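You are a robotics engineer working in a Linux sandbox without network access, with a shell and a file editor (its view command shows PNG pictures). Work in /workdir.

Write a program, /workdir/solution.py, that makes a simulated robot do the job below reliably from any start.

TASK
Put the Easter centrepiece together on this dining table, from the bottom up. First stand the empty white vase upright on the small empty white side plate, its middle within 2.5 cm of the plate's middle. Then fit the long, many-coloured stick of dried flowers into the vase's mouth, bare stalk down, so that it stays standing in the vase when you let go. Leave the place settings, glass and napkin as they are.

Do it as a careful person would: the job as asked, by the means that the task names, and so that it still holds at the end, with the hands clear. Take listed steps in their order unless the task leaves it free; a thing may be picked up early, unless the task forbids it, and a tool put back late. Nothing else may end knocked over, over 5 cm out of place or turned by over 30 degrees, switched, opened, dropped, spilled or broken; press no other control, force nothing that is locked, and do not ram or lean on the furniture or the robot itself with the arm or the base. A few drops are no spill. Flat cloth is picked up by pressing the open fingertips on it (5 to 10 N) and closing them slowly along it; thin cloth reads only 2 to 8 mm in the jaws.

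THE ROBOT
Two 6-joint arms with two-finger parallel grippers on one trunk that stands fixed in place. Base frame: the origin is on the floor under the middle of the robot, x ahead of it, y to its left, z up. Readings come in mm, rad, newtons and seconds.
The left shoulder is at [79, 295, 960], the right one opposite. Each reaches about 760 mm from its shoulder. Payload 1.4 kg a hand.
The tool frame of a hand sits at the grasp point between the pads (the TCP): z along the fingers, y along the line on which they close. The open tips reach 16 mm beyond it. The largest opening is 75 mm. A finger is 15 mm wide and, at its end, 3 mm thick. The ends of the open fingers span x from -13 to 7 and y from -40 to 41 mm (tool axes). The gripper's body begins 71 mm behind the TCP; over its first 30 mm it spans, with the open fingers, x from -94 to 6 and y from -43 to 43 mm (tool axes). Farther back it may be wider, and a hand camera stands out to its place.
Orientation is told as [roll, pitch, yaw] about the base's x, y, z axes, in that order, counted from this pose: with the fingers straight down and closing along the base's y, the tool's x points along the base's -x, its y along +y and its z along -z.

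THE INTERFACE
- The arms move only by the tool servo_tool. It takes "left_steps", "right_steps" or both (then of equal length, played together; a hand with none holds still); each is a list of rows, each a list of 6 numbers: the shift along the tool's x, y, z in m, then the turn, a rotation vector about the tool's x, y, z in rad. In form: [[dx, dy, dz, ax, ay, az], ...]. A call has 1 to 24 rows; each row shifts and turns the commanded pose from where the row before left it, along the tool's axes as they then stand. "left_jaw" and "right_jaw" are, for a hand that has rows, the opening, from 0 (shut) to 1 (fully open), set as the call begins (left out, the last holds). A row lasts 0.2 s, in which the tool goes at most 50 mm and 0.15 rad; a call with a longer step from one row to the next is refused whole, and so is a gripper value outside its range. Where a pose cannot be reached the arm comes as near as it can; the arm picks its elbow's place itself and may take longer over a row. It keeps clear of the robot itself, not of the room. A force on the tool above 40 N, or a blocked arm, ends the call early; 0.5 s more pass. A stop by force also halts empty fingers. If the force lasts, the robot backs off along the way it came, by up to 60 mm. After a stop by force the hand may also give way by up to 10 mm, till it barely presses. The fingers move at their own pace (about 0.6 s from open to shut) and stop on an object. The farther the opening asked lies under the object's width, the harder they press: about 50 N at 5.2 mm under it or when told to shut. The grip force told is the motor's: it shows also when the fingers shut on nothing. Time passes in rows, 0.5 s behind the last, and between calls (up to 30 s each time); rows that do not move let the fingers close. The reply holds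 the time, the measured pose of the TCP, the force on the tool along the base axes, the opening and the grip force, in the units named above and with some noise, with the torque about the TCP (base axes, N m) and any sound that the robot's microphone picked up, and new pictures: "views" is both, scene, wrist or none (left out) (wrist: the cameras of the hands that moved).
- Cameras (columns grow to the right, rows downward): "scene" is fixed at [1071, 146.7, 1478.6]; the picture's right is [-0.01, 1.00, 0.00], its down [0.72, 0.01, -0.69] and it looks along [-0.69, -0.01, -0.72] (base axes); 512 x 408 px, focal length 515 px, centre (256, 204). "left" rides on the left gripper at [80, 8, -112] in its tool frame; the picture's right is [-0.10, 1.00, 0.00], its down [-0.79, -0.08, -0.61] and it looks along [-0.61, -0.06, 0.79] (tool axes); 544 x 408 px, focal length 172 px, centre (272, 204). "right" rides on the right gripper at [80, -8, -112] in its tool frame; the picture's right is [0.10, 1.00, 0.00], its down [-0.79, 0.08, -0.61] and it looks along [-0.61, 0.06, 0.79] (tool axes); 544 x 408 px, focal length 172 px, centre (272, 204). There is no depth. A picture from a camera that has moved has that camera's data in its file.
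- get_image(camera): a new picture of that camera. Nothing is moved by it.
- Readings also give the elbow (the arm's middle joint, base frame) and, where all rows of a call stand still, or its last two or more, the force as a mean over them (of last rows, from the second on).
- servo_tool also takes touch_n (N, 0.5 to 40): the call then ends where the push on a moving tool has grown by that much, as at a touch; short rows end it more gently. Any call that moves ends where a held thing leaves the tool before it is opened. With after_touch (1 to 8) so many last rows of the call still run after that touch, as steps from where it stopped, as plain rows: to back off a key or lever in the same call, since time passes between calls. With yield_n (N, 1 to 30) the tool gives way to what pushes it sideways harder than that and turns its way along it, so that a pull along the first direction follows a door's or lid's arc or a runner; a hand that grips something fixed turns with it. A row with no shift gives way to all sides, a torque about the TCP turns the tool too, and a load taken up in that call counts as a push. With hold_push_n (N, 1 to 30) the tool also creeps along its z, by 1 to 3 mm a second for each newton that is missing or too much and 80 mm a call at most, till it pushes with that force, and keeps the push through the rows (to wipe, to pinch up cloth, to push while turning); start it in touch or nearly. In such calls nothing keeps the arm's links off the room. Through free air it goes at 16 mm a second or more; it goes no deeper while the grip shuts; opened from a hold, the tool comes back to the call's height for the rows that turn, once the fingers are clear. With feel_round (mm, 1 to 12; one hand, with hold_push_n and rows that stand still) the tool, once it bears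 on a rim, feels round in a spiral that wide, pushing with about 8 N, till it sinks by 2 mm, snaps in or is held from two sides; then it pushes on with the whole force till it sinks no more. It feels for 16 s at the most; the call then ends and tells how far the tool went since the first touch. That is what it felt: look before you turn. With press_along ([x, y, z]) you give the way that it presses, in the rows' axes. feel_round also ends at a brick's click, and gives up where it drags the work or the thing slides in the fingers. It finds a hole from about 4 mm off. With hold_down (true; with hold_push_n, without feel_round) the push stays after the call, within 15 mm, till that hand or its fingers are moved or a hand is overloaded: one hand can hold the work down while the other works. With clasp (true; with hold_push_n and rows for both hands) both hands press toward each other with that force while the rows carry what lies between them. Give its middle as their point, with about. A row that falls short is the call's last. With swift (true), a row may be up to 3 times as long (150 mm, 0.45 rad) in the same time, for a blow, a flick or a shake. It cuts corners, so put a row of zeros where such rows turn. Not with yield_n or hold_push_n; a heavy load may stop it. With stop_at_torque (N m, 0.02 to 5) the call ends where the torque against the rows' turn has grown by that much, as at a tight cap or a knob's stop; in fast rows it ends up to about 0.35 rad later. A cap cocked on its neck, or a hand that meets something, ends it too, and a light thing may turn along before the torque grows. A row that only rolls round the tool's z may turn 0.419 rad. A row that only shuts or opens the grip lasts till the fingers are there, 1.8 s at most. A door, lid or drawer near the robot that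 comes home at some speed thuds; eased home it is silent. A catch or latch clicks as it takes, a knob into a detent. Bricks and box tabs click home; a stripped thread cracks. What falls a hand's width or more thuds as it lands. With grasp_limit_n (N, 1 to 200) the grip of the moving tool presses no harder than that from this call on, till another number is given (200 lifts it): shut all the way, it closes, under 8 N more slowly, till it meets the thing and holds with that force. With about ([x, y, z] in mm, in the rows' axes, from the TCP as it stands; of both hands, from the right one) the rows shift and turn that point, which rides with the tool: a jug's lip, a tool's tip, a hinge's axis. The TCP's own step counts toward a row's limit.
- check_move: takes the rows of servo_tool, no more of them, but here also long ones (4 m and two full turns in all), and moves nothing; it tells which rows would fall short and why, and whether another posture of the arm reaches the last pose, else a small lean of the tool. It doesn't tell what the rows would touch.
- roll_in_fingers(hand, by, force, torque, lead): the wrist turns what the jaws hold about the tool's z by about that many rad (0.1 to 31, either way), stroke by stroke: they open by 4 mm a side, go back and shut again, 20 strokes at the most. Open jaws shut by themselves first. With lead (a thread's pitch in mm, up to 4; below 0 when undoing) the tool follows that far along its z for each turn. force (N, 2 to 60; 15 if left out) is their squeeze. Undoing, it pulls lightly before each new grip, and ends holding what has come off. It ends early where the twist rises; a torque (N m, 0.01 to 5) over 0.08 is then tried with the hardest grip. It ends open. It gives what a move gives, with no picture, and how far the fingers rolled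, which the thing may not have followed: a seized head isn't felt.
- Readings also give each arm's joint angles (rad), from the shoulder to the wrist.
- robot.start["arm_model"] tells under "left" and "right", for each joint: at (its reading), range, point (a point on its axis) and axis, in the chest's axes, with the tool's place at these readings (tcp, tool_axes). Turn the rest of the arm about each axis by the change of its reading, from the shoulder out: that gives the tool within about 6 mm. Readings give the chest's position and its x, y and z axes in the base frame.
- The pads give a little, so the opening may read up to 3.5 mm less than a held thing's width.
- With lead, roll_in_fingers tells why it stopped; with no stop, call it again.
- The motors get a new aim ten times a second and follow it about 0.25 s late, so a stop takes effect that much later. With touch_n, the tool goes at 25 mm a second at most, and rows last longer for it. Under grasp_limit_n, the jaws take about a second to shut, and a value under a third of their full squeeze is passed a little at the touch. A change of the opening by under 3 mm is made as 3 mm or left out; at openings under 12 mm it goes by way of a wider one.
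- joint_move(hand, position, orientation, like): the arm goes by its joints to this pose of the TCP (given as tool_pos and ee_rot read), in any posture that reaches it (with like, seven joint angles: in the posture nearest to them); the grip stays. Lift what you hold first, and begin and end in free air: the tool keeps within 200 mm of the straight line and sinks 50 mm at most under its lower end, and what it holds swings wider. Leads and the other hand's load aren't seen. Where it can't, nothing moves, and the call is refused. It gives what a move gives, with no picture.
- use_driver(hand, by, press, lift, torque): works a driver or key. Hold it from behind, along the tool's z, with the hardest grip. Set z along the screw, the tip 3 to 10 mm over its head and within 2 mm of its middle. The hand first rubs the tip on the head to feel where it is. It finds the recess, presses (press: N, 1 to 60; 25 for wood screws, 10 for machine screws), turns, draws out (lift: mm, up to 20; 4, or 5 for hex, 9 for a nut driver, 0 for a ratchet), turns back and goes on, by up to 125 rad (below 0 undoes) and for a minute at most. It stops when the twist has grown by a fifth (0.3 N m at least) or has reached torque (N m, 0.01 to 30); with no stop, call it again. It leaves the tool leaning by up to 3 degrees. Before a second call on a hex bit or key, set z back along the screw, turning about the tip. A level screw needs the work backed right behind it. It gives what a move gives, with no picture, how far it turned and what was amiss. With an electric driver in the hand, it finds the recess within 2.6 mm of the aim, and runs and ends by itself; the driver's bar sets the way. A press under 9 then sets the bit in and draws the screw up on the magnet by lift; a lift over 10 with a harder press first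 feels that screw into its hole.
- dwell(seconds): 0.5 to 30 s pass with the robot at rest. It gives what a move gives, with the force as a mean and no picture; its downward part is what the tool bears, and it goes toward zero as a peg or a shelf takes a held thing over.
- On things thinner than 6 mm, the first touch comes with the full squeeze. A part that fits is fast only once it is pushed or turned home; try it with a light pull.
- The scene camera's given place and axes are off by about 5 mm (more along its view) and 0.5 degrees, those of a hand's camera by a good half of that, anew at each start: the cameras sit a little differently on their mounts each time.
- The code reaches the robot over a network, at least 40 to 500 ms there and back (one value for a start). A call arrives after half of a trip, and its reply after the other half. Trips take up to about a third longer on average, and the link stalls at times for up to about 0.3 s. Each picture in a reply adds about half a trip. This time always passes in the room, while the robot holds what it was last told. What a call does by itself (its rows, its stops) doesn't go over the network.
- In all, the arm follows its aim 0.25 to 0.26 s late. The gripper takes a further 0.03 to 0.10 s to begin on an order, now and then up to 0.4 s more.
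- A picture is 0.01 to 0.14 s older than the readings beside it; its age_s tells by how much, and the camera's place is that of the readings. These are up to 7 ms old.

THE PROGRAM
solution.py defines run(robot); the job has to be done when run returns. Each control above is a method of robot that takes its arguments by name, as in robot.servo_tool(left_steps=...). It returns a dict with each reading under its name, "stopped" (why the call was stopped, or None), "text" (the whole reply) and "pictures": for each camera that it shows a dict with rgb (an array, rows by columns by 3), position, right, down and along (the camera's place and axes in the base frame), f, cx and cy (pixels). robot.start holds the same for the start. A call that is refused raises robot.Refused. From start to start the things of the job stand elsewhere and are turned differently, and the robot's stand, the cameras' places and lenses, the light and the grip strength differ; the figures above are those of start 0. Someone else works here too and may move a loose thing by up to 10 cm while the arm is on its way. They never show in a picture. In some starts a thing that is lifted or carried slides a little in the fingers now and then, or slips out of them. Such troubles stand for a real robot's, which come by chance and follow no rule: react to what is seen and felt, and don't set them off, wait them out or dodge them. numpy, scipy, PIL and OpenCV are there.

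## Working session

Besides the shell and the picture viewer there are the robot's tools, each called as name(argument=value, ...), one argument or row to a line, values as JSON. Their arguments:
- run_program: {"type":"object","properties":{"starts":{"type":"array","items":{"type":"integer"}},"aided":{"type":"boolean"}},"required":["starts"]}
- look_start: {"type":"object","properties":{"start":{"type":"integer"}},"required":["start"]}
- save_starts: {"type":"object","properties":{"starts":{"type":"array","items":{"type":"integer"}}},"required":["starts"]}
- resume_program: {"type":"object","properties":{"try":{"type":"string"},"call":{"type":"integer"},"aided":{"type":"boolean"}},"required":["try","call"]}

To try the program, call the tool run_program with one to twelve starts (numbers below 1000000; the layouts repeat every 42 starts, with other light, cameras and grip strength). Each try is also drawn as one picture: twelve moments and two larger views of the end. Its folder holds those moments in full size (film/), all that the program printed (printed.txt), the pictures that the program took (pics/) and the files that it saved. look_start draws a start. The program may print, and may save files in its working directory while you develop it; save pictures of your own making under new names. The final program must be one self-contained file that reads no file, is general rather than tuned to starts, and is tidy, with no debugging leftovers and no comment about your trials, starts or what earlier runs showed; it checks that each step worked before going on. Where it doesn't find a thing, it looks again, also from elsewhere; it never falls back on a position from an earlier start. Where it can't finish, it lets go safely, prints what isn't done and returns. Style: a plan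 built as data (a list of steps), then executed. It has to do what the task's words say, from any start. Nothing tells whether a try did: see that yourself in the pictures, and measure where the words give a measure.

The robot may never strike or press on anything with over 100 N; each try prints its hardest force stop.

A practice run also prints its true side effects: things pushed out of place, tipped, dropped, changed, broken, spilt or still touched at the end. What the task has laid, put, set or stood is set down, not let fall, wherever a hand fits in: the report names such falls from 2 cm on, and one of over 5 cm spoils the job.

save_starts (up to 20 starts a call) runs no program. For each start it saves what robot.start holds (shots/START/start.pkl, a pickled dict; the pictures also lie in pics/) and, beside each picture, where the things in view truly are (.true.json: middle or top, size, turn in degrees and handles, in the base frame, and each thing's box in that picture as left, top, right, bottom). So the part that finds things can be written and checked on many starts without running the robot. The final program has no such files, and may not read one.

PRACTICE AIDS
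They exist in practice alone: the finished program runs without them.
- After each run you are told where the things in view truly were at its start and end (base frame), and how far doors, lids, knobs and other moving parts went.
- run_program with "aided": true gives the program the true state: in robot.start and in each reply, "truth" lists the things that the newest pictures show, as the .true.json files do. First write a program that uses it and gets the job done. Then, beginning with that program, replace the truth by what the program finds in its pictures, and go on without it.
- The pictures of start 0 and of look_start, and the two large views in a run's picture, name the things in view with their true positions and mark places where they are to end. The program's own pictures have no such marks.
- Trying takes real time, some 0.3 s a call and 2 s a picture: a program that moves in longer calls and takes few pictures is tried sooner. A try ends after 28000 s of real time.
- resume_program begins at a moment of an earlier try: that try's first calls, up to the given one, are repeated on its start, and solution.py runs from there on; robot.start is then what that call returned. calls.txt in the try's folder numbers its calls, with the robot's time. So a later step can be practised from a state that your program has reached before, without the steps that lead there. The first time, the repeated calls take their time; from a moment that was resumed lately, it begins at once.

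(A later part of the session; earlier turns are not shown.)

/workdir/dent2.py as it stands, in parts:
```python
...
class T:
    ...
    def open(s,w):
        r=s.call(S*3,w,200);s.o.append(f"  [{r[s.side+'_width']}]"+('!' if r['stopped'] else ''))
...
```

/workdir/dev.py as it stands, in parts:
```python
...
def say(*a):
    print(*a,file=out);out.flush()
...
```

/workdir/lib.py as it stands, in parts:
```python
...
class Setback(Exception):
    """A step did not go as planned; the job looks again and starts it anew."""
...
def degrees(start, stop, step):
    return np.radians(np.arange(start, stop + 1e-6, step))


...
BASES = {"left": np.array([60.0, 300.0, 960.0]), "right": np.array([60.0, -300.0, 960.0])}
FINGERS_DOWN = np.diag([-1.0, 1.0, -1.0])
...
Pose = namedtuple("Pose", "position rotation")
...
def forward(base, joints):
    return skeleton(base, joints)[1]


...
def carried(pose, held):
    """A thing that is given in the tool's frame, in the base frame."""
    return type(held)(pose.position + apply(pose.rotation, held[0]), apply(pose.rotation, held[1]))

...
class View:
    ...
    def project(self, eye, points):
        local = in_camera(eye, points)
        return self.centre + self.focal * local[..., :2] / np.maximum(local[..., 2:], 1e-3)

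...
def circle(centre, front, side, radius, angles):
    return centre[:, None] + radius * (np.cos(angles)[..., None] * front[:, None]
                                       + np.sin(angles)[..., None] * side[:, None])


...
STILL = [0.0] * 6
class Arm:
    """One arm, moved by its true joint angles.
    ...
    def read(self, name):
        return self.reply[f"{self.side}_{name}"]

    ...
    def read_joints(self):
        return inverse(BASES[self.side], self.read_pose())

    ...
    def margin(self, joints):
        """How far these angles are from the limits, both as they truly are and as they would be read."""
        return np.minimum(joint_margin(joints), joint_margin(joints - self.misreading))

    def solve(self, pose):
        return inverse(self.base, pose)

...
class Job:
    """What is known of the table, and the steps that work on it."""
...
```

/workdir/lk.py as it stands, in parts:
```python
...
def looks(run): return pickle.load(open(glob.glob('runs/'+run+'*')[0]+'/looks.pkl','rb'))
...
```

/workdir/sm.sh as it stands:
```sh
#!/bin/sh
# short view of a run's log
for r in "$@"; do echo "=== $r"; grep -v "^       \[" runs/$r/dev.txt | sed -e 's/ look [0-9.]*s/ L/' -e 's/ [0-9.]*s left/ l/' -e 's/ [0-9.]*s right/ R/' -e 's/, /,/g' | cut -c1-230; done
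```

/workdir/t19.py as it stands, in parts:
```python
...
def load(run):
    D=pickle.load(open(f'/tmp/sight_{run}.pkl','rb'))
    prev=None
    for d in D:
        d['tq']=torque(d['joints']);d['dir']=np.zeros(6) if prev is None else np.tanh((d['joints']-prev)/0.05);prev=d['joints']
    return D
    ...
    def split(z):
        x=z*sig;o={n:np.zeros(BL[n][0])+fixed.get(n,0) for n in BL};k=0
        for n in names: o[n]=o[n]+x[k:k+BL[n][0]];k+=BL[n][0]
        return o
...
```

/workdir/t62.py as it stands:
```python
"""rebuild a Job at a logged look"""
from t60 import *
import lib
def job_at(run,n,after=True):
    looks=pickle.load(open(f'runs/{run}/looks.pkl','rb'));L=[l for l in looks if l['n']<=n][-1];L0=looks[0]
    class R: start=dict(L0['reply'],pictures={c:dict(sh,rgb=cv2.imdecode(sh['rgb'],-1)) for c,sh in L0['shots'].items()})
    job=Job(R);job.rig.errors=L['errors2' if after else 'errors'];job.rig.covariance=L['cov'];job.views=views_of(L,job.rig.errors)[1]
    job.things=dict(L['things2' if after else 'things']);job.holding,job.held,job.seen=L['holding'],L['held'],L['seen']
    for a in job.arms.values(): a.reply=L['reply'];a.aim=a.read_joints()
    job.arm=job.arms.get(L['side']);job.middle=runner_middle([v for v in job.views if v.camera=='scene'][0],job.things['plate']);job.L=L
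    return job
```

```bash
cd /workdir && cp good_v9.py solution.py; cat src/d_rig.py; cat src/b_kinematics.py | head -40
```

```text
# --------------------------------------------------------------- calibration

CAMERAS = ("scene", "left", "right")
# A camera's errors: its arm's six joint readings, the arm's place, the turn and the shift of its mount.
JOINTS, ARM_SHIFT, MOUNT_TURN, MOUNT_SHIFT, ERRORS = slice(0, 6), slice(6, 9), slice(9, 12), slice(12, 15), 15
MOUNT_ERRORS = np.array([0.004, 0.004, 0.004, 2, 2, 3.3])
HAND_ERRORS = np.r_[np.radians([0.8, 1.5, 2.5, 4.5, 2.5, 3.0]), 4, 4, 4, 0.003, 0.003, 0.002, 0.4, 0.4, 0.4]
SCENE_ERRORS = np.r_[HAND_ERRORS[:9], 0.008, 0.008, 0.008, 4, 4, 8]
DRIFT = np.r_[np.radians([0.2, 0.2, 0.3, 0.3, 0.2, 0.2]), 2.5, 2.5, 2.5, np.zeros(6)]  # while the joints move by 1 rad

# What is known of a kind of thing: how to rate it, how numbers place it on the table, its landmarks,
# the least rating that counts as a sighting, and how loosely a sighting places the landmarks.
Kind = namedtuple("Kind", "fit placed numbers marks least looseness")
KINDS = {
    "vase": Kind(vase_fit, lambda x, vase: Vase(vector(x[..., 0], x[..., 1], vase.foot[2]), vase.axis),
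                 lambda vase: vase.foot[:2],
                 lambda vase: np.stack([vase.foot, vase.foot + VASE_HEIGHT * vase.axis], -2), 0.4, 1.0),
    "plate": Kind(plate_fit, lambda x, plate: vector(x[..., 0], x[..., 1], TABLE), lambda plate: plate[:2],
                  lambda plate: (plate + PLATE_HEIGHT * UP)[..., None, :], 0.5, 1.0),
    "stick": Kind(stick_fit, lambda x, stick: lying_stick(x),
                  lambda stick: np.r_[(stick.tip + STICK_BALANCE * stick.along)[:2], bearing(stick.along)],
                  lambda stick: np.stack([stick.tip + s * stick.along for s in (90, 280)], -2), 0.28, 2.5)}
Sighting = namedtuple("Sighting", "view name marks rating")


def sight(view, name, thing):
    """Where a thing's landmarks lie before the camera, from this picture alone."""
    kind = KINDS[name]
    marks = kind.marks(thing)
    centre, (position,), (axes,) = marks.mean(0), *view.eye
    reach = length(centre - position)
    turned = swing(axes[2], unit(centre - position)) @ axes.T
    spread = np.array([0.02, 0.02, 0.02, 3 * reach / view.focal, 3 * reach / view.focal, 0.03 * reach])

    def eyes(x):
        rotation = spin(x[:, :3])
        return Eye(centre + rotation @ (position - centre) + x[:, 3:] @ turned.T, axes @ rotation.transpose(0, 2, 1))

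    def score(x, progress):
        return kind.fit(view, eyes(x), thing, blur_at(progress, 3)) - 0.004 * ((x / spread) ** 2).sum(1)

    x, rating = maximise(score, np.zeros(6), spread, rounds=12, samples=160)
    return Sighting(view, name, in_camera(eyes(x[None]), marks[None])[0], rating)


class Rig:
    """A running estimate of the errors in the joint readings and the cameras' mounts."""

    def __init__(self):
        self.errors = np.zeros(len(CAMERAS) * ERRORS)
        self.covariance = np.diag(np.r_[SCENE_ERRORS, np.zeros(2 * ERRORS)] ** 2)
        self.postures = {}

    @staticmethod
    def part(camera):
        return np.arange(ERRORS) + ERRORS * CAMERAS.index(camera)

    def errors_of(self, camera):
        return self.errors[self.part(camera)]

    def doubt(self, side, joints):
        """Widens the estimate for an arm that has moved. The joints' errors turn the tool but hardly shift it."""
        sizes = DRIFT * np.sqrt(length(joints - self.postures[side])) if side in self.postures else HAND_ERRORS
        places = forward(BASES[side], joints + np.vstack([np.zeros(6), 1e-3 * np.eye(6)])).position
        effects = np.eye(ERRORS)
        effects[ARM_SHIFT, JOINTS] = (places[0] - places[1:]).T / 1e-3
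        self.covariance[np.ix_(self.part(side), self.part(side))] += (effects * sizes ** 2) @ effects.T
        self.postures[side] = joints

    def shift(self, side, offset):
        """Corrects an arm's place, in a way that later pictures can undo."""
        part = self.part(side)[ARM_SHIFT]
        self.errors[part] += offset
        self.covariance[np.ix_(part, part)] += np.outer(offset, offset) / 2

    @staticmethod
    def eyes(view, errors):
        position, axes = view.told
        if view.camera in BASES:
            read = forward(BASES[view.camera], view.joints)
            true = forward(BASES[view.camera] + errors[:, ARM_SHIFT], view.joints + errors[:, JOINTS])
            change = true.rotation @ read.rotation.T
            position, axes = true.position + change @ (position[0] - read.position), axes @ change.transpose(0, 2, 1)
        return Eye(position + (errors[:, None, MOUNT_SHIFT] @ axes)[:, 0], spin(errors[:, MOUNT_TURN]) @ axes)

    def find_mount(self, view, opening):
        """Finds how a hand's camera sits on its mount from where it shows the open fingers."""
        pose = forward(BASES[view.camera], view.joints)

        def score(z, progress):
            eye = self.eyes(view, np.c_[np.zeros((len(z), ARM_SHIFT.stop)), z * MOUNT_ERRORS])
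            return finger_fit(view, eye, pose, opening, blur_at(progress, 5)) - 0.02 * dot(z, z)[:, 0]

        found = maximise(score, np.zeros(6), np.full(6, 1.3), rounds=16, samples=300)[0]
        self.errors[self.part(view.camera)[ARM_SHIFT.stop:]] = found * MOUNT_ERRORS

    def place(self, views):
        for view in views:
            view.eye = self.eyes(view, self.errors_of(view.camera)[None])

    def align(self, view, things):
        """Moves a hand's camera, as far as its joints are in doubt, until it shows the things where they are."""
        part = self.part(view.camera)
        doubt = np.linalg.cholesky(self.covariance[np.ix_(part, part)])[:, :ARM_SHIFT.stop]

        def eyes(z):
            return self.eyes(view, self.errors[part] + z @ doubt.T)

        def score(z, progress):
            eye, blur = eyes(z), blur_at(progress, 8)
            return sum(KINDS[name].fit(view, eye, thing, blur) for name, thing in things.items()) - 0.01 * dot(z, z)[:, 0]

        view.eye = eyes(maximise(score, np.zeros(9), np.full(9, 1.3), rounds=16, samples=400)[0][None])

    def learn(self, sightings, things):
        """Takes in what was seen at one moment; gives the things as all its pictures together place them."""
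        names = sorted({s.name for s in sightings})
        numbers = [KINDS[name].numbers(things[name]) for name in names]
        count = self.errors.size
        ends = count + np.cumsum([len(n) for n in numbers])
        known = np.pad(np.linalg.inv(self.covariance), (0, ends[-1] - count)) + 1e-6 * np.eye(ends[-1])

        def placed(x, name):
            k = names.index(name)
            return KINDS[name].placed(x[..., ends[k] - len(numbers[k]):ends[k]], things[name])

        def misses(x, s):
            local = in_camera(self.eyes(s.view, x[:, self.part(s.view.camera)]), KINDS[s.name].marks(placed(x, s.name)))
            ray, reach = unit(s.marks), length(s.marks)[:, None]
            deep = dot(local - s.marks, ray)
            return ((local - s.marks - deep * ray) / np.hypot(0.5 * reach / s.view.focal, 0.8)
                    + deep * ray / np.hypot(0.012 * reach, 1.5)).reshape(len(x), -1) / KINDS[s.name].looseness

        x = before = np.concatenate([self.errors, *numbers])
        for tolerance in (30, 15, 8, 4, 3, 3):
            information, pull = known.copy(), known @ (before - x)
            for s in sightings:
                miss = misses(x + np.vstack([0 * x, 1e-4 * np.eye(len(x))]), s)
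                slope, trust = (miss[1:] - miss[0]) / 1e-4, 1 / (1 + (miss[0] @ miss[0]) / tolerance ** 2)
                information, pull = information + trust * slope @ slope.T, pull - trust * slope @ miss[0]
            x = x + np.linalg.solve(information, pull)
        self.errors, self.covariance = x[:count], np.linalg.inv(information)[:count, :count]
        self.last = [(s.view.camera[0] + s.name[0], round(s.rating, 2), np.round(misses(x[None], s)[0], 1).tolist()) for s in sightings]
        return {name: placed(x, name) for name in names}


# ---------------------------------------------------------------- kinematics

BASES = {"left": np.array([60.0, 300.0, 960.0]), "right": np.array([60.0, -300.0, 960.0])}
FINGERS_DOWN = np.diag([-1.0, 1.0, -1.0])
SHOULDER, UPPER_ARM, FOREARM, WRIST = 20.0, 264.0, np.hypot(245, 60), 74.0
ELBOW_BEND = np.arctan2(245, 60) - np.pi / 2
WRIST_TO_TCP = np.array([44.0, 0.0, 166.3])
# The elbow is kept a little short of straight.
JOINT_LOW = np.array([-2.5, -1.536, 0.4, -1.536, -1.536, -2.059])
JOINT_HIGH = np.array([2.5, 2.059, 3.054, 1.536, 1.536, 2.059])

Pose = namedtuple("Pose", "position rotation")


def inverse(base, pose):
    """The joint angles for each pose; one that is out of reach gets a straight elbow."""
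    wrist = pose.position - pose.rotation @ WRIST_TO_TCP - base
    pan = bearing(wrist)
    m = turn(2, -pan) @ pose.rotation @ FINGERS_DOWN
    pitch = np.arctan2(m[..., 0, 2], m[..., 2, 2])
    out = length(wrist[..., :2]) - SHOULDER + WRIST * np.sin(pitch)
    up = wrist[..., 2] + WRIST * np.cos(pitch)
    span = np.hypot(out, up)
    bend = np.arccos(np.clip((span ** 2 - UPPER_ARM ** 2 - FOREARM ** 2) / (2 * UPPER_ARM * FOREARM), -1, 1))
    shoulder = np.arctan2(out, up) - np.arctan2(FOREARM * np.sin(bend), UPPER_ARM + FOREARM * np.cos(bend))
    elbow = bend - ELBOW_BEND
    return np.stack([pan, shoulder, elbow, pitch - shoulder - elbow + np.pi,
                     np.arcsin(np.clip(-m[..., 1, 2], -1, 1)), np.arctan2(m[..., 1, 0], m[..., 1, 1])], -1)


def joint_margin(joints):
    """The least angle to a limit; the last bend of the elbow adds little reach, so it counts for less."""
    return np.minimum((joints - JOINT_LOW) * [1, 1, 0.22, 1, 1, 1], JOINT_HIGH - joints).min(-1)


def within_limits(joints):
    return np.clip(joints, JOINT_LOW - [0, 0, 0.1, 0, 0, 0], JOINT_HIGH)
```

```bash
cd /workdir && cat > rp2.py <<'E'
"""replay an unaided run's pictures with ideal tracking: rp2.py RUN LASTPIC [lost:PIC] [fail:PIC]"""
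import sys,glob,os,pickle,json,cv2,re
sys.path.insert(0,'/workdir')
run=os.path.abspath('runs/'+sys.argv[1]);n=int(re.search(r'start(\d+)',run)[1]);last=int(sys.argv[2]);ev=sys.argv[3:]
start=pickle.load(open(f'shots/{n}/start.pkl','rb'))
ids=sorted(f[-13:-10] for f in glob.glob(run+'/pics/*_scene.png'))
os.makedirs('/tmp/rp',exist_ok=True);os.chdir('/tmp/rp')
import dev,lib
from lib import *
class End(BaseException): pass
def pics(i):
    o={}
    for c in start['pictures']:
        j=json.load(open(f'{run}/pics/{i}_{c}.json'));j['rgb']=cv2.imread(f'{run}/pics/{i}_{c}.png')[...,::-1].copy();o[c]=j
    return o
def rp(r,s): return Pose(np.array(r[s+'_tool_pos'],float),Rotation.from_euler('xyz',r[s+'_ee_rot']).as_matrix()@FINGERS_DOWN)
def ax(p): return np.array([p['right'],p['down'],p['along']],float)
M={s:((np.array(start['pictures'][s]['position'])-rp(start,s).position)@rp(start,s).rotation,ax(start['pictures'][s])@rp(start,s).rotation) for s in BASES}
def setp(r,s,P): r[s+'_tool_pos']=P.position;r[s+'_ee_rot']=Rotation.from_matrix(P.rotation@FINGERS_DOWN).as_euler('xyz')
class R:
    Refused=KeyError
    def __init__(s): s.state=dict(start);s.start=s.servo_tool(views='both')
    def servo_tool(s,**k):
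        r=s.state=dict(s.state)
        if k.get('views'):
            i=ids.pop(0);s.i=r['clock']=int(i)
            if s.i>last: raise End
            r['pictures']=pics(i)
            for a in BASES:
                p=r['pictures'][a];Rm=Rotation.from_matrix(ax(p).T@M[a][1]).as_matrix();setp(r,a,Pose(np.array(p['position'])-Rm@M[a][0],Rm))
        return r
rob=R()
def send(a,rows,**o):
    r=rob.state=dict(rob.state);setp(r,a.side,forward(BASES[a.side],a.aim));r[a.side+'_width']=a.opening or 12.5;a.reply=r
Arm.send=send
def ease(a,*x): a.opening=29.3;a.send([])
Arm.ease_jaws_shut=ease;Arm.squeeze=lambda a:2.5
Job.has=lambda j,name:f'lost:{rob.i}' not in ev
_st=Job.straddle
def st(j,name,pose):
    _st(j,name,pose);q=j.arm.solve(pose);dev.say('      margin',j.arm.margin(q).round(3),'read',(q-j.arm.misreading).round(2),'err',np.degrees(j.arm.misreading).round(1),(j.arm.base-BASES[j.arm.side]).round(),'aimpos',forward(BASES[j.arm.side],j.arm.aim).position.round(),j.grip)
    if f'fail:{rob.i}' in ev: raise Setback('straddle')
Job.straddle=st
try: dev.run(rob)
except End: pass
os.system(f'cp looks.pkl dev.txt {run}/')
E
python3 rp2.py 118_start170 128 >/dev/null; ./sm.sh 118_start170 | grep -v survey | tail -22;  python3 rp2.py 118_start168 147 lost:21 fail:96 fail:113 fail:130 >/dev/null; cut -c1-250 runs/118_start168/dev.txt | grep -v survey | sed -e 's/, /,/g'
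```

```text
=== 118_start170Traceback (most recent call last):
  File "/workdir/rp2.py", line 32, in <module>
    rob=R()
  File "/workdir/rp2.py", line 22, in __init__
    def __init__(s): s.state=dict(start);s.start=s.servo_tool(views='both')
                                                 ~~~~~~~~~~~~^^^^^^^^^^^^^^
  File "/workdir/rp2.py", line 28, in servo_tool
    r['pictures']=pics(i)
                  ~~~~^^^
  File "/workdir/rp2.py", line 14, in pics
    j=json.load(open(f'{run}/pics/{i}_{c}.json'));j['rgb']=cv2.imread(f'{run}/pics/{i}_{c}.png')[...,::-1].copy();o[c]=j
                ~~~~^^^^^^^^^^^^^^^^^^^^^^^^^^^^
FileNotFoundError: [Errno 2] No such file or directory: '<function run at 0x7fa504778c20>/pics/000_scene.json'
grep: runs/118_start170/dev.txt: No such file or directory
Traceback (most recent call last):
  File "/workdir/rp2.py", line 32, in <module>
    rob=R()
  File "/workdir/rp2.py", line 22, in __init__
    def __init__(s): s.state=dict(start);s.start=s.servo_tool(views='both')
                                                 ~~~~~~~~~~~~^^^^^^^^^^^^^^
  File "/workdir/rp2.py", line 28, in servo_tool
    r['pictures']=pics(i)
                  ~~~~^^^
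  File "/workdir/rp2.py", line 14, in pics
    j=json.load(open(f'{run}/pics/{i}_{c}.json'));j['rgb']=cv2.imread(f'{run}/pics/{i}_{c}.png')[...,::-1].copy();o[c]=j
                ~~~~^^^^^^^^^^^^^^^^^^^^^^^^^^^^
FileNotFoundError: [Errno 2] No such file or directory: '<function run at 0x7f65273b0c20>/pics/000_scene.json'
cut: runs/118_start168/dev.txt: No such file or directory
```

```bash
cd /workdir && sed -i 's/^run=os/RUN=os/; s/,run)\[1\]/,RUN)[1]/; s/glob.glob(run+/glob.glob(RUN+/; s/{run}/{RUN}/g' rp2.py && python3 rp2.py 118_start170 128 >/dev/null; ./sm.sh 118_start170 | grep -v survey | tail -16;  python3 rp2.py 118_start168 147 lost:21 fail:96 fail:113 fail:130 >/dev/null; cut -c1-300 runs/118_start168/dev.txt | grep -v survey | sed -e 's/, /,/g' -e "s/'//g" -e 's/np.float64//g' -e 's/ F \[.*//' | tail -42
```

```text
#14 t=66 L plate 0.71 [487,7,768] | stick 0.71 [589,243,776] | vase 0.74 [489,3,825] tilt 1/None 
#14 t=66 straddle l tcp [556,212,781] miss [0,0,0] q [-0.2,1.07,1.05,0.81,0.28,0.93] w 48.0 g 0.1 F [-1.3,0.2,0.0]
       hold [-209,0,82] [0.94,0.0,-0.34] tilt 20
      margin 0.131 read [-0.2   1.08  1.    0.93  0.25  0.89] err [-0.1 -0.6  2.9 -6.8  1.8  2.2] [-13.   1.  16.] aimpos [553. 211. 771.] StickGrip(place=np.float64(222.0),way=np.int64(1),lean=np.float64(0.3490658503988659),roll=
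#14 t=66 take_hold l tcp [556,212,781] miss [0,0,0] q [-0.2,1.07,1.05,0.81,0.28,0.93] w 29.3 g 0.1 F [-1.3,0.2,0.0]
#14 t=66 grip_stick l tcp [556,212,781] miss [0,0,0] q [-0.2,1.07,1.05,0.81,0.28,0.93] w 29.3 g 0.1 F [-1.3,0.2,0.0]
#15 t=114 L plate 0.71 [488,7,768] | vase 0.76 [489,4,825] tilt 1/None 
       HELD [0.45 0.23 0.56] [-0. -0. -0.] [-5. -1.  4.  0.  3. -5.] s 230 w 29.3 tilt 90 [606,262,877] 
#15 t=114 lift_stick l tcp [568,227,885] miss [-3,-2,4] q [-0.17,1.09,0.59,1.26,0.28,0.89] w 29.3 g 0.1 F [-1.3,0.2,0.0]
#16 t=122 L plate 0.73 [488,8,768] | vase 0.69 [488,3,826] tilt 3/None 
       HELD [-0.03  0.01  0.66] [ 0.   -0.01  0.01] [-1. -0.  4.  5.  0. -0.] s 232 w 29.3 tilt 12 [516,22,1100] 
#16 t=122 raise_stick_over_vase l tcp [510,27,1154] miss [3,0,-2] q [-0.84,0.68,0.84,1.16,1.02,-1.93] w 29.3 g 0.1 F [-1.3,0.2,0.0]
#17 t=128 L plate 0.73 [488,8,768] | vase 0.72 [489,4,825] tilt 1/None 
       HELD [0.45 0.25 0.18] [ 0.01 -0.44 -0.11] [12.  1.  1. -9. 16. -4.] s 221 w 29.3 tilt 41 [483,46,1041] 
   SETBACK the stalk did not go into the vase
#17 t=128 back_out l tcp [550,211,871] miss [0,0,0] q [-0.21,0.94,0.94,1.05,0.29,0.95] w 52.0 g 0.1 F [-1.3,0.2,0.0]
      margin 0.076 read [-0.4   0.89  1.43  0.73  0.17 -1.96] err [-0.3  0.5  0.7  0.1 -0.4 -1.5] [ 7.  7. 13.] aimpos [531. 174. 775.] StickGrip(place=(222.0),way=np.int64(-1),lean=(0.17453292519943295),roll=(0.0),depth=(11.5))
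   SETBACK straddle
#20 t=96 back_out 0.0s left tcp [527,175,875] miss [0,0,0] q [-0.42,0.74,1.33,1.01,0.16,-1.97] w 48.0 g 0.0
#21 t=107 look 3.1s plate 0.74 [452,-27,768] | stick 0.78 [560,209,776] | vase 0.84 [452,-30,825] tilt 1/None 
       [(sp,0.8,0.5),(sv,0.85,0.2),(ss,0.8,0.9),(rp,0.72,0.5),(rv,0.78,0.5),(rs,0.29,1.2),(lv,0.65,1.0),(ls,0.65,0.3)] L [-0.3,0.5,0.9,-0.1,-0.3,-1.4] [7,6,6]
#22 t=109 look 3.1s plate 0.74 [452,-27,768] | stick 0.78 [560,210,776] | vase 0.84 [451,-30,825] tilt 1/None 
       [(sp,0.79,0.6),(sv,0.85,0.6),(ss,0.8,0.9),(rp,0.71,0.5),(rv,0.77,0.9),(rs,0.29,1.4),(lv,0.57,1.8),(ls,0.66,1.2)] L [-0.4,0.8,0.5,0.2,-0.2,-1.5] [2,9,9]
#23 t=111 look 3.2s plate 0.74 [452,-27,768] | stick 0.62 [560,211,776] | vase 0.84 [451,-30,825] tilt 1/None 
       [(sp,0.8,0.7),(sv,0.85,0.3),(ss,0.8,0.9),(rp,0.72,0.8),(rv,0.78,0.5),(rs,0.29,1.3),(lv,0.62,1.2),(ls,0.65,0.5)] L [-0.3,0.7,0.3,0.2,-0.2,-1.2] [5,8,6]
#24 t=113 look 2.9s plate 0.74 [452,-27,768] | stick 0.70 [560,211,776] | vase 0.82 [452,-30,825] tilt 1/None 
       [(sp,0.8,0.5),(sv,0.85,0.6),(ss,0.76,0.8),(rp,0.72,0.4),(rv,0.76,0.7),(lv,0.47,0.8),(ls,0.61,0.3)] L [-0.3,0.7,0.3,0.1,-0.1,-1.3] [5,6,7]
#24 t=113 straddle 0.0s left tcp [528,181,780] miss [0,0,0] q [-0.4,0.89,1.46,0.72,0.16,-1.99] w 48.0 g 0.0
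       hold [219,0,43] [-0.98,0.0,-0.17] tilt 10
      margin 0.065 read [-0.4   0.87  1.46  0.72  0.16 -1.97] err [-0.3  0.7  0.3  0.1 -0.1 -1.3] [ 5.  6. 13.] aimpos [528. 177. 774.] StickGrip(place=(222.0),way=np.int64(-1),lean=(0.17453292519943295),roll=(0.0),depth=(11.5))
   SETBACK straddle
#24 t=113 back_out 0.0s left tcp [523,176,875] miss [0,0,0] q [-0.42,0.72,1.35,1.0,0.16,-1.98] w 48.0 g 0.0
#25 t=124 look 3.1s plate 0.76 [452,-27,768] | stick 0.79 [558,210,776] | vase 0.82 [451,-29,825] tilt 1/None 
       [(sp,0.8,0.7),(sv,0.84,1.0),(ss,0.8,0.7),(rp,0.72,0.9),(rv,0.77,0.9),(rs,0.3,1.1),(lv,0.65,0.9),(ls,0.65,0.3)] L [-0.3,0.8,0.5,-0.1,-0.1,-1.2] [5,4,7]
#26 t=126 look 3.1s plate 0.77 [452,-27,768] | stick 0.78 [558,210,776] | vase 0.83 [451,-30,825] tilt 1/None 
       [(sp,0.79,0.5),(sv,0.85,0.2),(ss,0.8,0.7),(rp,0.71,0.5),(rv,0.76,0.4),(rs,0.3,1.1),(lv,0.61,0.4),(ls,0.67,1.3)] L [-0.3,0.9,0.3,-0.0,-0.2,-1.3] [2,5,10]
#27 t=128 look 2.7s plate 0.78 [452,-27,768] | stick 0.79 [557,210,776] | vase 0.83 [451,-30,825] tilt 1/None 
       [(sp,0.8,0.4),(sv,0.85,0.8),(ss,0.8,0.8),(rp,0.72,0.4),(rv,0.77,0.6),(rs,0.29,1.0),(ls,0.82,0.8)] L [-0.3,0.9,0.3,-0.1,-0.1,-1.2] [3,5,9]
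#28 t=130 look 2.7s plate 0.76 [452,-27,768] | stick 0.73 [558,211,776] | vase 0.82 [451,-30,825] tilt 1/None 
       [(sp,0.8,0.7),(sv,0.85,0.5),(ss,0.75,0.7),(rp,0.72,1.0),(rv,0.77,0.5),(ls,0.68,1.2)] L [-0.4,0.8,0.2,-0.1,0.0,-1.1] [2,5,9]
#28 t=130 straddle 0.0s left tcp [525,181,781] miss [0,0,0] q [-0.24,1.01,1.16,0.87,0.14,0.97] w 48.0 g 0.0
       hold [-219,0,44] [0.98,0.0,-0.17] tilt 10
      margin 0.167 read [-0.23  1.    1.16  0.87  0.14  0.99] err [-0.4  0.8  0.2 -0.1  0.  -1.1] [ 2.  5. 15.] aimpos [527. 178. 773.] StickGrip(place=(222.0),way=np.int64(1),lean=(0.17453292519943295),roll=(0.0),depth=(11.5))
   SETBACK straddle
#28 t=130 back_out 0.0s left tcp [520,177,876] miss [0,0,0] q [-0.25,0.89,1.01,1.15,0.15,0.99] w 48.0 g 0.0
#29 t=141 look 3.0s plate 0.77 [452,-27,768] | stick 0.77 [556,211,776] | vase 0.83 [451,-30,825] tilt 1/None 
       [(sp,0.81,0.6),(sv,0.86,0.3),(ss,0.8,0.7),(rp,0.72,0.9),(rv,0.76,0.3),(rs,0.31,0.9),(ls,0.82,1.0)] L [-0.4,0.8,0.1,-0.1,0.0,-1.1] [2,5,10]
#30 t=143 look 3.1s plate 0.77 [452,-27,768] | stick 0.78 [556,211,776] | vase 0.79 [451,-30,825] tilt 1/None 
       [(sp,0.8,0.6),(sv,0.85,0.8),(ss,0.8,0.7),(rp,0.71,0.5),(rv,0.78,0.5),(rs,0.31,1.2),(lv,0.61,1.1),(ls,0.66,1.0)] L [-0.1,0.6,0.2,-0.1,-0.1,-1.2] [1,2,10]
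#31 t=145 look 2.9s plate 0.76 [451,-27,768] | stick 0.80 [555,210,776] | vase 0.84 [451,-30,825] tilt 1/None 
       [(sp,0.8,0.7),(sv,0.86,0.2),(ss,0.8,0.9),(rp,0.72,0.9),(rv,0.77,0.4),(rs,0.31,0.7),(ls,0.82,0.9)] L [-0.2,0.6,0.3,-0.1,-0.1,-1.2] [2,3,9]
#32 t=147 look 2.9s plate 0.77 [452,-27,768] | stick 0.74 [555,211,776] | vase 0.82 [451,-30,825] tilt 1/None 
       [(sp,0.8,0.7),(sv,0.86,1.0),(ss,0.75,0.8),(rp,0.72,1.0),(rv,0.77,0.9),(ls,0.69,1.2)] L [-0.2,0.6,0.2,-0.2,0.0,-1.1] [1,3,8]
#32 t=147 straddle 0.0s left tcp [523,182,781] miss [0,0,0] q [-0.23,1.01,1.17,0.87,0.14,0.96] w 48.0 g 0.0
       hold [-219,0,44] [0.98,0.0,-0.17] tilt 10
      margin 0.169 read [-0.23  1.    1.17  0.87  0.14  0.98] err [-0.2  0.6  0.2 -0.2  0.  -1.1] [ 1.  3. 14.] aimpos [525. 179. 772.] StickGrip(place=(222.0),way=np.int64(1),lean=(0.17453292519943295),roll=(0.0),depth=(11.5))
#32 t=147 take_hold 0.0s left tcp [523,182,781] miss [0,0,0] q [-0.23,1.01,1.17,0.87,0.14,0.96] w 29.3 g 0.0
#32 t=147 grip_stick 0.0s left tcp [523,182,781] miss [0,0,0] q [-0.23,1.01,1.17,0.87,0.14,0.96] w 29.3 g 0.0
```

```bash
cd /workdir && sed -n 60,125p runs/118_start168/calls.txt | cut -d' ' -f1,2 | tr '\n' ';'; cat > dev_res2.py <<'E'
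import sys;sys.path.insert(0,'/workdir')
exec(open('/workdir/dev.py').read())
RUN,PIC,TRIES=open('/workdir/res2.txt').read().split()
_i=Job.__init__
def i2(s,r):
    _i(s,r);L=[l for l in pickle.load(open(f'/workdir/runs/{RUN}/looks.pkl','rb')) if l['reply']['clock']==int(PIC)][0]
    s.rig.errors,s.rig.covariance=L['errors2'].copy(),L['cov'].copy();s.things=dict(L['things2']);s.calibrated=set(L['calibrated']);s.overviews=[None]*6
    s.rig.postures={k:a.read_joints() for k,a in s.arms.items()}
Job.__init__=i2
lib.ATTEMPTS=int(TRIES)
_run=run
def run(robot):
    robot.start=robot.servo_tool(left_steps=[STILL],right_steps=[STILL],views='both');_run(robot)
E
cat > t66.py <<'E'
from t62 import *
job=job_at('118_start170',17);arm=job.arm
print([v.camera for v in job.views],np.degrees(arm.misreading).round(1),arm.base)
ims=[]
for n in (16,17):
    job=job_at('118_start170',n);arm=job.arm;st=carried(arm.pose,job.held);row=[]
    for v in job.views[:2]:
        im=cv2.imdecode(job.L['shots'][v.camera]['rgb'],-1)[...,::-1].copy();px=v.project(v.eye,(st.tip+np.array([0,113,179,212,242,274,306,358])[:,None]*st.along)[None])[0]
        im=cv2.resize(im,None,fx=3,fy=3,interpolation=cv2.INTER_CUBIC)
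        for p in px: cv2.circle(im,tuple(np.round(3*p+1).astype(int)),3,(0,255,255),-1)
        x0=3*140 if v.camera=='scene' else 3*344
        row.append(im[:540,x0:x0+600])
    ims.append(np.hstack(row))
cv2.imwrite('/tmp/a.png',np.vstack(ims))
E
python3 t66.py
```

```text
60 164.1;61 165.0;62 169.4;63 170.3;64 174.5;65 176.2;66 177.3;67 182.8;68 185.2;69 186.5;70 188.0;71 189.5;72 190.4;73 199.1;74 200.3;75 210.2;76 211.1;77 216.2;78 217.1;79 221.2;80 223.2;81 225.2;82 226.9;83 228.0;84 229.1;85 230.6;86 232.1;87 233.6;88 234.5;89 244.1;90 245.3;91 255.0;92 255.9;93 260.7;94 261.6;95 265.5;96 267.4;97 269.3;98 270.8;99 271.9;100 273.0;101 274.6;102 276.0;103 277.6;104 278.5;105 288.0;106 289.1;107 298.7;108 299.6;109 304.1;110 305.0;111 309.1;112 311.0;113 313.1;114 314.8;115 316.1;116 317.2;117 318.8;118 320.2;119 321.8;120 322.6;121 331.7;122 332.8;123 343.0;124 343.9;125 348.4;['scene', 'right', 'left'] [ 0.2 -0.2  3.3 -8.2  2.   2.3] [ 57.34082595 289.95408824 980.12336328]
```

View /tmp/a.png

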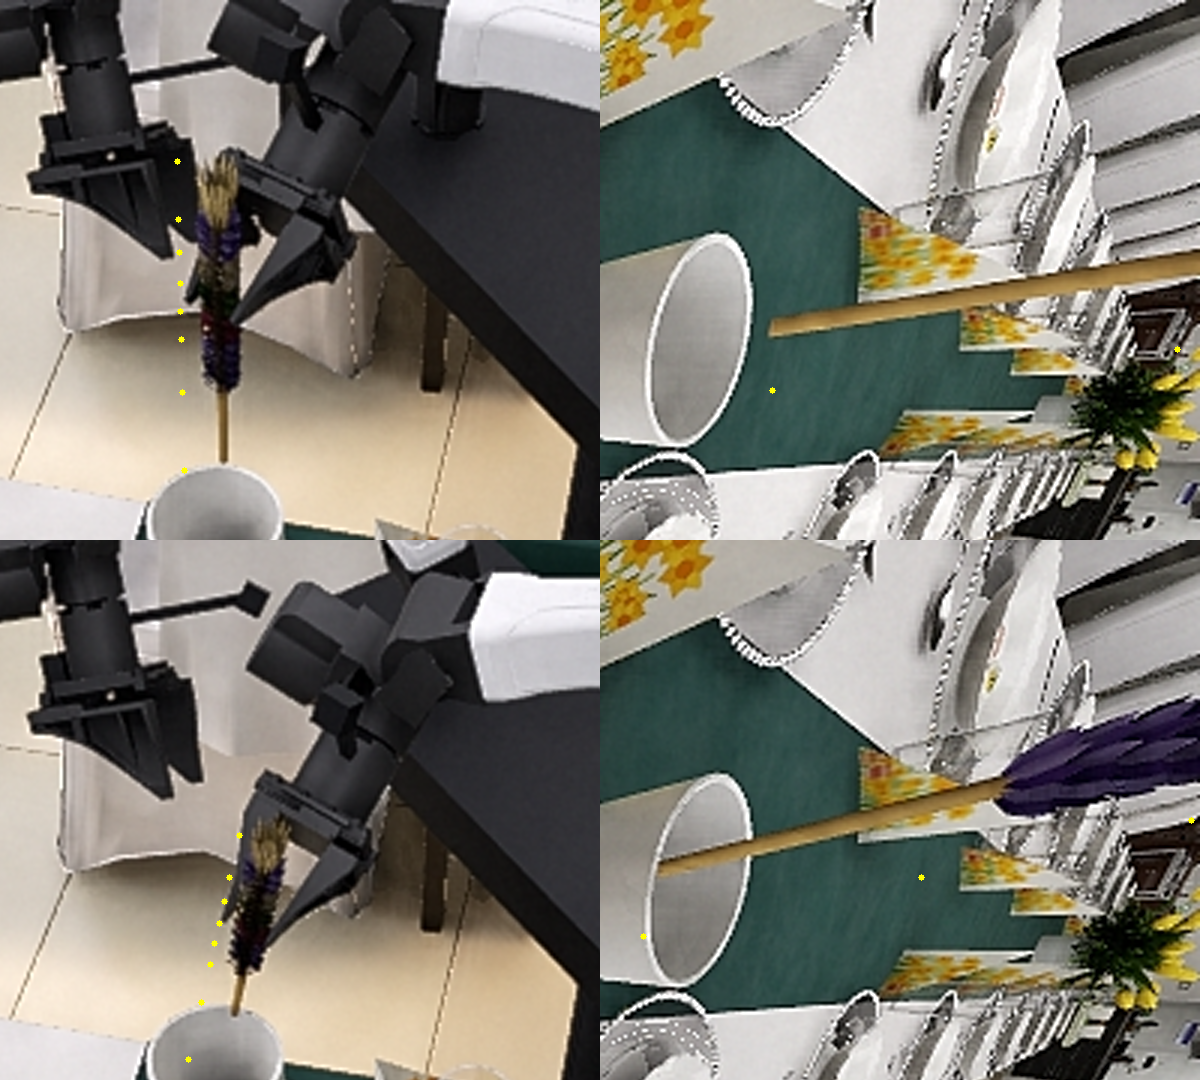

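```bash
cd /workdir && wc -l src/*.py && cat src/a_head.py src/d_rig.py
```

```text
  128 src/a_head.py
   63 src/b_kinematics.py
  379 src/c_vision.py
  146 src/d_rig.py
  192 src/e_motion.py
  364 src/f_planning.py
  441 src/g_job.py
 1713 total
"""Easter centrepiece: the vase goes on the side plate, then the flower stick into the vase.

Things are found by fitting their known shapes to the pictures. One hand works
while the other holds its camera on the plate as a second view. Lengths are in
mm and angles in rad, in the base frame unless a name says otherwise.
"""
from collections import namedtuple
from contextlib import suppress
from functools import lru_cache

import cv2
import numpy as np
from scipy.spatial.transform import Rotation

UP = np.array([0.0, 0.0, 1.0])

# ---------------------------------------------------------------- the things

TABLE = 760.0
SETTINGS_TOP = TABLE + 45
VASE_RADIUS, VASE_FOOT, VASE_BORE, VASE_HEIGHT, VASE_FLOOR = 52.1, 47.3, 46.8, 120.0, 6.0
VASE_WEIGHT = 2.8
PLATE_RADIUS, PLATE_HEIGHT, PLATE_WELL = 76.6, 16.0, 4.0
STICK_LENGTH, STICK_RADIUS, STICK_BALANCE = 358.0, 15.5, 222.0
# From the stalk's tip on: colour, start, end, radius within the petals' tips.
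STICK_BANDS = (("straw", 0, 113, 4.5), ("purple", 113, 179, 11.7), ("magenta", 179, 212, 11.7),
               ("leaf", 212, 242, 11), ("straw", 242, 274, 11), ("purple", 274, 306, 10.3),
               ("straw", 306, 353, 7.5))
# The napkin is a standing V; its x runs from the fold into the V, where the glass stands.
NAPKIN_HEIGHT, NAPKIN_WING = 155.0, (73.0, 98.0)
GLASS_OFFSET, GLASS_RADIUS, GLASS_HEIGHT = 75.0, 33.0, 135.0

Vase = namedtuple("Vase", "foot axis")
Stick = namedtuple("Stick", "tip along")
Napkin = namedtuple("Napkin", "fold heading")


class Setback(Exception):
    """A step did not go as planned; the job looks again and starts it anew."""


class Slip(Setback):
    """The fingers lost touch with what they held, for good or for a moment."""


class DeadEnd(Exception):
    """The hands are empty and clear, and there is no way to go on."""


# ------------------------------------------------------------------ geometry

def unit(v):
    return v / np.maximum(np.linalg.norm(v, axis=-1, keepdims=True), 1e-9)


def length(v):
    return np.linalg.norm(v, axis=-1)


def dot(a, b):
    return (a * b).sum(-1, keepdims=True)


def vector(x, y, z):
    return np.stack(np.broadcast_arrays(x, y, z), -1).astype(float)


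def heading(angle):
    return vector(np.cos(angle), np.sin(angle), 0)


def bearing(v):
    return np.arctan2(v[..., 1], v[..., 0])


def turn(axis, angle):
    """Rotation matrices about the x (0), y (1) or z (2) axis."""
    angle = np.asarray(angle, float)
    i, j = (axis + 1) % 3, (axis + 2) % 3
    m = np.zeros(angle.shape + (3, 3))
    m[..., axis, axis] = 1
    m[..., i, i] = m[..., j, j] = np.cos(angle)
    m[..., j, i], m[..., i, j] = np.sin(angle), -np.sin(angle)
    return m


def spin(rotvec):
    return Rotation.from_rotvec(rotvec).as_matrix()


def rotvec_of(matrix):
    return Rotation.from_matrix(matrix).as_rotvec()


def swing(a, b):
    """The shortest rotation that takes direction a to direction b."""
    axis = np.cross(a, b)
    return spin(unit(axis) * np.arctan2(length(axis), a @ b))


def apply(matrix, v):
    return (matrix @ v[..., None])[..., 0]


def grid(*axes):
    """Every combination of the given values, one flat array for each axis."""
    return [a.ravel() for a in np.meshgrid(*axes, indexing="ij")]


def degrees(start, stop, step):
    return np.radians(np.arange(start, stop + 1e-6, step))


def maximise(score, centre, spread, rounds=6, samples=200):
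    """Cross-entropy search; score(points, progress) rates many points at once."""
    rng = np.random.default_rng(0)
    best = centre = np.array(centre, float)
    factor = np.diag(np.array(spread, float))
    floor = 1e-4 * factor @ factor + 1e-12 * np.eye(len(centre))
    for k in range(rounds):
        points = centre + rng.standard_normal((samples, len(centre))) @ factor.T
        points[0], points[1] = centre, best
        values = score(points, k / (rounds - 1))
        elite = points[np.argsort(-values)[:samples // 8]]
        best, offsets, centre = elite[0], elite - centre, elite.mean(0)
        factor = np.linalg.cholesky(0.8 * offsets.T @ offsets / len(elite) + 0.2 * factor @ factor.T + floor)
    return best, float(values.max())



# --------------------------------------------------------------- calibration

CAMERAS = ("scene", "left", "right")
# A camera's errors: its arm's six joint readings, the arm's place, the turn and the shift of its mount.
JOINTS, ARM_SHIFT, MOUNT_TURN, MOUNT_SHIFT, ERRORS = slice(0, 6), slice(6, 9), slice(9, 12), slice(12, 15), 15
MOUNT_ERRORS = np.array([0.004, 0.004, 0.004, 2, 2, 3.3])
HAND_ERRORS = np.r_[np.radians([0.8, 1.5, 2.5, 4.5, 2.5, 3.0]), 4, 4, 4, 0.003, 0.003, 0.002, 0.4, 0.4, 0.4]
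SCENE_ERRORS = np.r_[HAND_ERRORS[:9], 0.008, 0.008, 0.008, 4, 4, 8]
DRIFT = np.r_[np.radians([0.2, 0.2, 0.3, 0.3, 0.2, 0.2]), 2.5, 2.5, 2.5, np.zeros(6)]  # while the joints move by 1 rad

# What is known of a kind of thing: how to rate it, how numbers place it on the table, its landmarks,
# the least rating that counts as a sighting, and how loosely a sighting places the landmarks.
Kind = namedtuple("Kind", "fit placed numbers marks least looseness")
KINDS = {
    "vase": Kind(vase_fit, lambda x, vase: Vase(vector(x[..., 0], x[..., 1], vase.foot[2]), vase.axis),
                 lambda vase: vase.foot[:2],
                 lambda vase: np.stack([vase.foot, vase.foot + VASE_HEIGHT * vase.axis], -2), 0.4, 1.0),
    "plate": Kind(plate_fit, lambda x, plate: vector(x[..., 0], x[..., 1], TABLE), lambda plate: plate[:2],
                  lambda plate: (plate + PLATE_HEIGHT * UP)[..., None, :], 0.5, 1.0),
    "stick": Kind(stick_fit, lambda x, stick: lying_stick(x),
                  lambda stick: np.r_[(stick.tip + STICK_BALANCE * stick.along)[:2], bearing(stick.along)],
                  lambda stick: np.stack([stick.tip + s * stick.along for s in (90, 280)], -2), 0.28, 2.5)}
Sighting = namedtuple("Sighting", "view name marks rating")


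def sight(view, name, thing):
    """Where a thing's landmarks lie before the camera, from this picture alone."""
    kind = KINDS[name]
    marks = kind.marks(thing)
    centre, (position,), (axes,) = marks.mean(0), *view.eye
    reach = length(centre - position)
    turned = swing(axes[2], unit(centre - position)) @ axes.T
    spread = np.array([0.02, 0.02, 0.02, 3 * reach / view.focal, 3 * reach / view.focal, 0.03 * reach])

    def eyes(x):
        rotation = spin(x[:, :3])
        return Eye(centre + rotation @ (position - centre) + x[:, 3:] @ turned.T, axes @ rotation.transpose(0, 2, 1))

    def score(x, progress):
        return kind.fit(view, eyes(x), thing, blur_at(progress, 3)) - 0.004 * ((x / spread) ** 2).sum(1)

    x, rating = maximise(score, np.zeros(6), spread, rounds=12, samples=160)
    return Sighting(view, name, in_camera(eyes(x[None]), marks[None])[0], rating)


class Rig:
    """A running estimate of the errors in the joint readings and the cameras' mounts."""

    def __init__(self):
        self.errors = np.zeros(len(CAMERAS) * ERRORS)
        self.covariance = np.diag(np.r_[SCENE_ERRORS, np.zeros(2 * ERRORS)] ** 2)
        self.postures = {}

    @staticmethod
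    def part(camera):
        return np.arange(ERRORS) + ERRORS * CAMERAS.index(camera)

    def errors_of(self, camera):
        return self.errors[self.part(camera)]

    def doubt(self, side, joints):
        """Widens the estimate for an arm that has moved. The joints' errors turn the tool but hardly shift it."""
        sizes = DRIFT * np.sqrt(length(joints - self.postures[side])) if side in self.postures else HAND_ERRORS
        places = forward(BASES[side], joints + np.vstack([np.zeros(6), 1e-3 * np.eye(6)])).position
        effects = np.eye(ERRORS)
        effects[ARM_SHIFT, JOINTS] = (places[0] - places[1:]).T / 1e-3
        self.covariance[np.ix_(self.part(side), self.part(side))] += (effects * sizes ** 2) @ effects.T
        self.postures[side] = joints

    def shift(self, side, offset):
        """Corrects an arm's place, in a way that later pictures can undo."""
        part = self.part(side)[ARM_SHIFT]
        self.errors[part] += offset
        self.covariance[np.ix_(part, part)] += np.outer(offset, offset) / 2

    @staticmethod
    def eyes(view, errors):
        position, axes = view.told
        if view.camera in BASES:
            read = forward(BASES[view.camera], view.joints)
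            true = forward(BASES[view.camera] + errors[:, ARM_SHIFT], view.joints + errors[:, JOINTS])
            change = true.rotation @ read.rotation.T
            position, axes = true.position + change @ (position[0] - read.position), axes @ change.transpose(0, 2, 1)
        return Eye(position + (errors[:, None, MOUNT_SHIFT] @ axes)[:, 0], spin(errors[:, MOUNT_TURN]) @ axes)

    def find_mount(self, view, opening):
        """Finds how a hand's camera sits on its mount from where it shows the open fingers."""
        pose = forward(BASES[view.camera], view.joints)

        def score(z, progress):
            eye = self.eyes(view, np.c_[np.zeros((len(z), ARM_SHIFT.stop)), z * MOUNT_ERRORS])
            return finger_fit(view, eye, pose, opening, blur_at(progress, 5)) - 0.02 * dot(z, z)[:, 0]

        found = maximise(score, np.zeros(6), np.full(6, 1.3), rounds=16, samples=300)[0]
        self.errors[self.part(view.camera)[ARM_SHIFT.stop:]] = found * MOUNT_ERRORS

    def place(self, views):
        for view in views:
            view.eye = self.eyes(view, self.errors_of(view.camera)[None])

    def align(self, view, things):
        """Moves a hand's camera, as far as its joints are in doubt, until it shows the things where they are."""
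        part = self.part(view.camera)
        doubt = np.linalg.cholesky(self.covariance[np.ix_(part, part)])[:, :ARM_SHIFT.stop]

        def eyes(z):
            return self.eyes(view, self.errors[part] + z @ doubt.T)

        def score(z, progress):
            eye, blur = eyes(z), blur_at(progress, 8)
            return sum(KINDS[name].fit(view, eye, thing, blur) for name, thing in things.items()) - 0.01 * dot(z, z)[:, 0]

        view.eye = eyes(maximise(score, np.zeros(9), np.full(9, 1.3), rounds=16, samples=400)[0][None])

    def learn(self, sightings, things):
        """Takes in what was seen at one moment; gives the things as all its pictures together place them."""
        names = sorted({s.name for s in sightings})
        numbers = [KINDS[name].numbers(things[name]) for name in names]
        count = self.errors.size
        ends = count + np.cumsum([len(n) for n in numbers])
        known = np.pad(np.linalg.inv(self.covariance), (0, ends[-1] - count)) + 1e-6 * np.eye(ends[-1])

        def placed(x, name):
            k = names.index(name)
            return KINDS[name].placed(x[..., ends[k] - len(numbers[k]):ends[k]], things[name])

        def misses(x, s):
            local = in_camera(self.eyes(s.view, x[:, self.part(s.view.camera)]), KINDS[s.name].marks(placed(x, s.name)))
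            ray, reach = unit(s.marks), length(s.marks)[:, None]
            deep = dot(local - s.marks, ray)
            return ((local - s.marks - deep * ray) / np.hypot(0.5 * reach / s.view.focal, 0.8)
                    + deep * ray / np.hypot(0.012 * reach, 1.5)).reshape(len(x), -1) / KINDS[s.name].looseness

        x = before = np.concatenate([self.errors, *numbers])
        for tolerance in (30, 15, 8, 4, 3, 3):
            information, pull = known.copy(), known @ (before - x)
            for s in sightings:
                miss = misses(x + np.vstack([0 * x, 1e-4 * np.eye(len(x))]), s)
                slope, trust = (miss[1:] - miss[0]) / 1e-4, 1 / (1 + (miss[0] @ miss[0]) / tolerance ** 2)
                information, pull = information + trust * slope @ slope.T, pull - trust * slope @ miss[0]
            x = x + np.linalg.solve(information, pull)
        self.errors, self.covariance = x[:count], np.linalg.inv(information)[:count, :count]
        self.last = [(s.view.camera[0] + s.name[0], round(s.rating, 2), np.round(misses(x[None], s)[0], 1).tolist()) for s in sightings]
        return {name: placed(x, name) for name in names}
```

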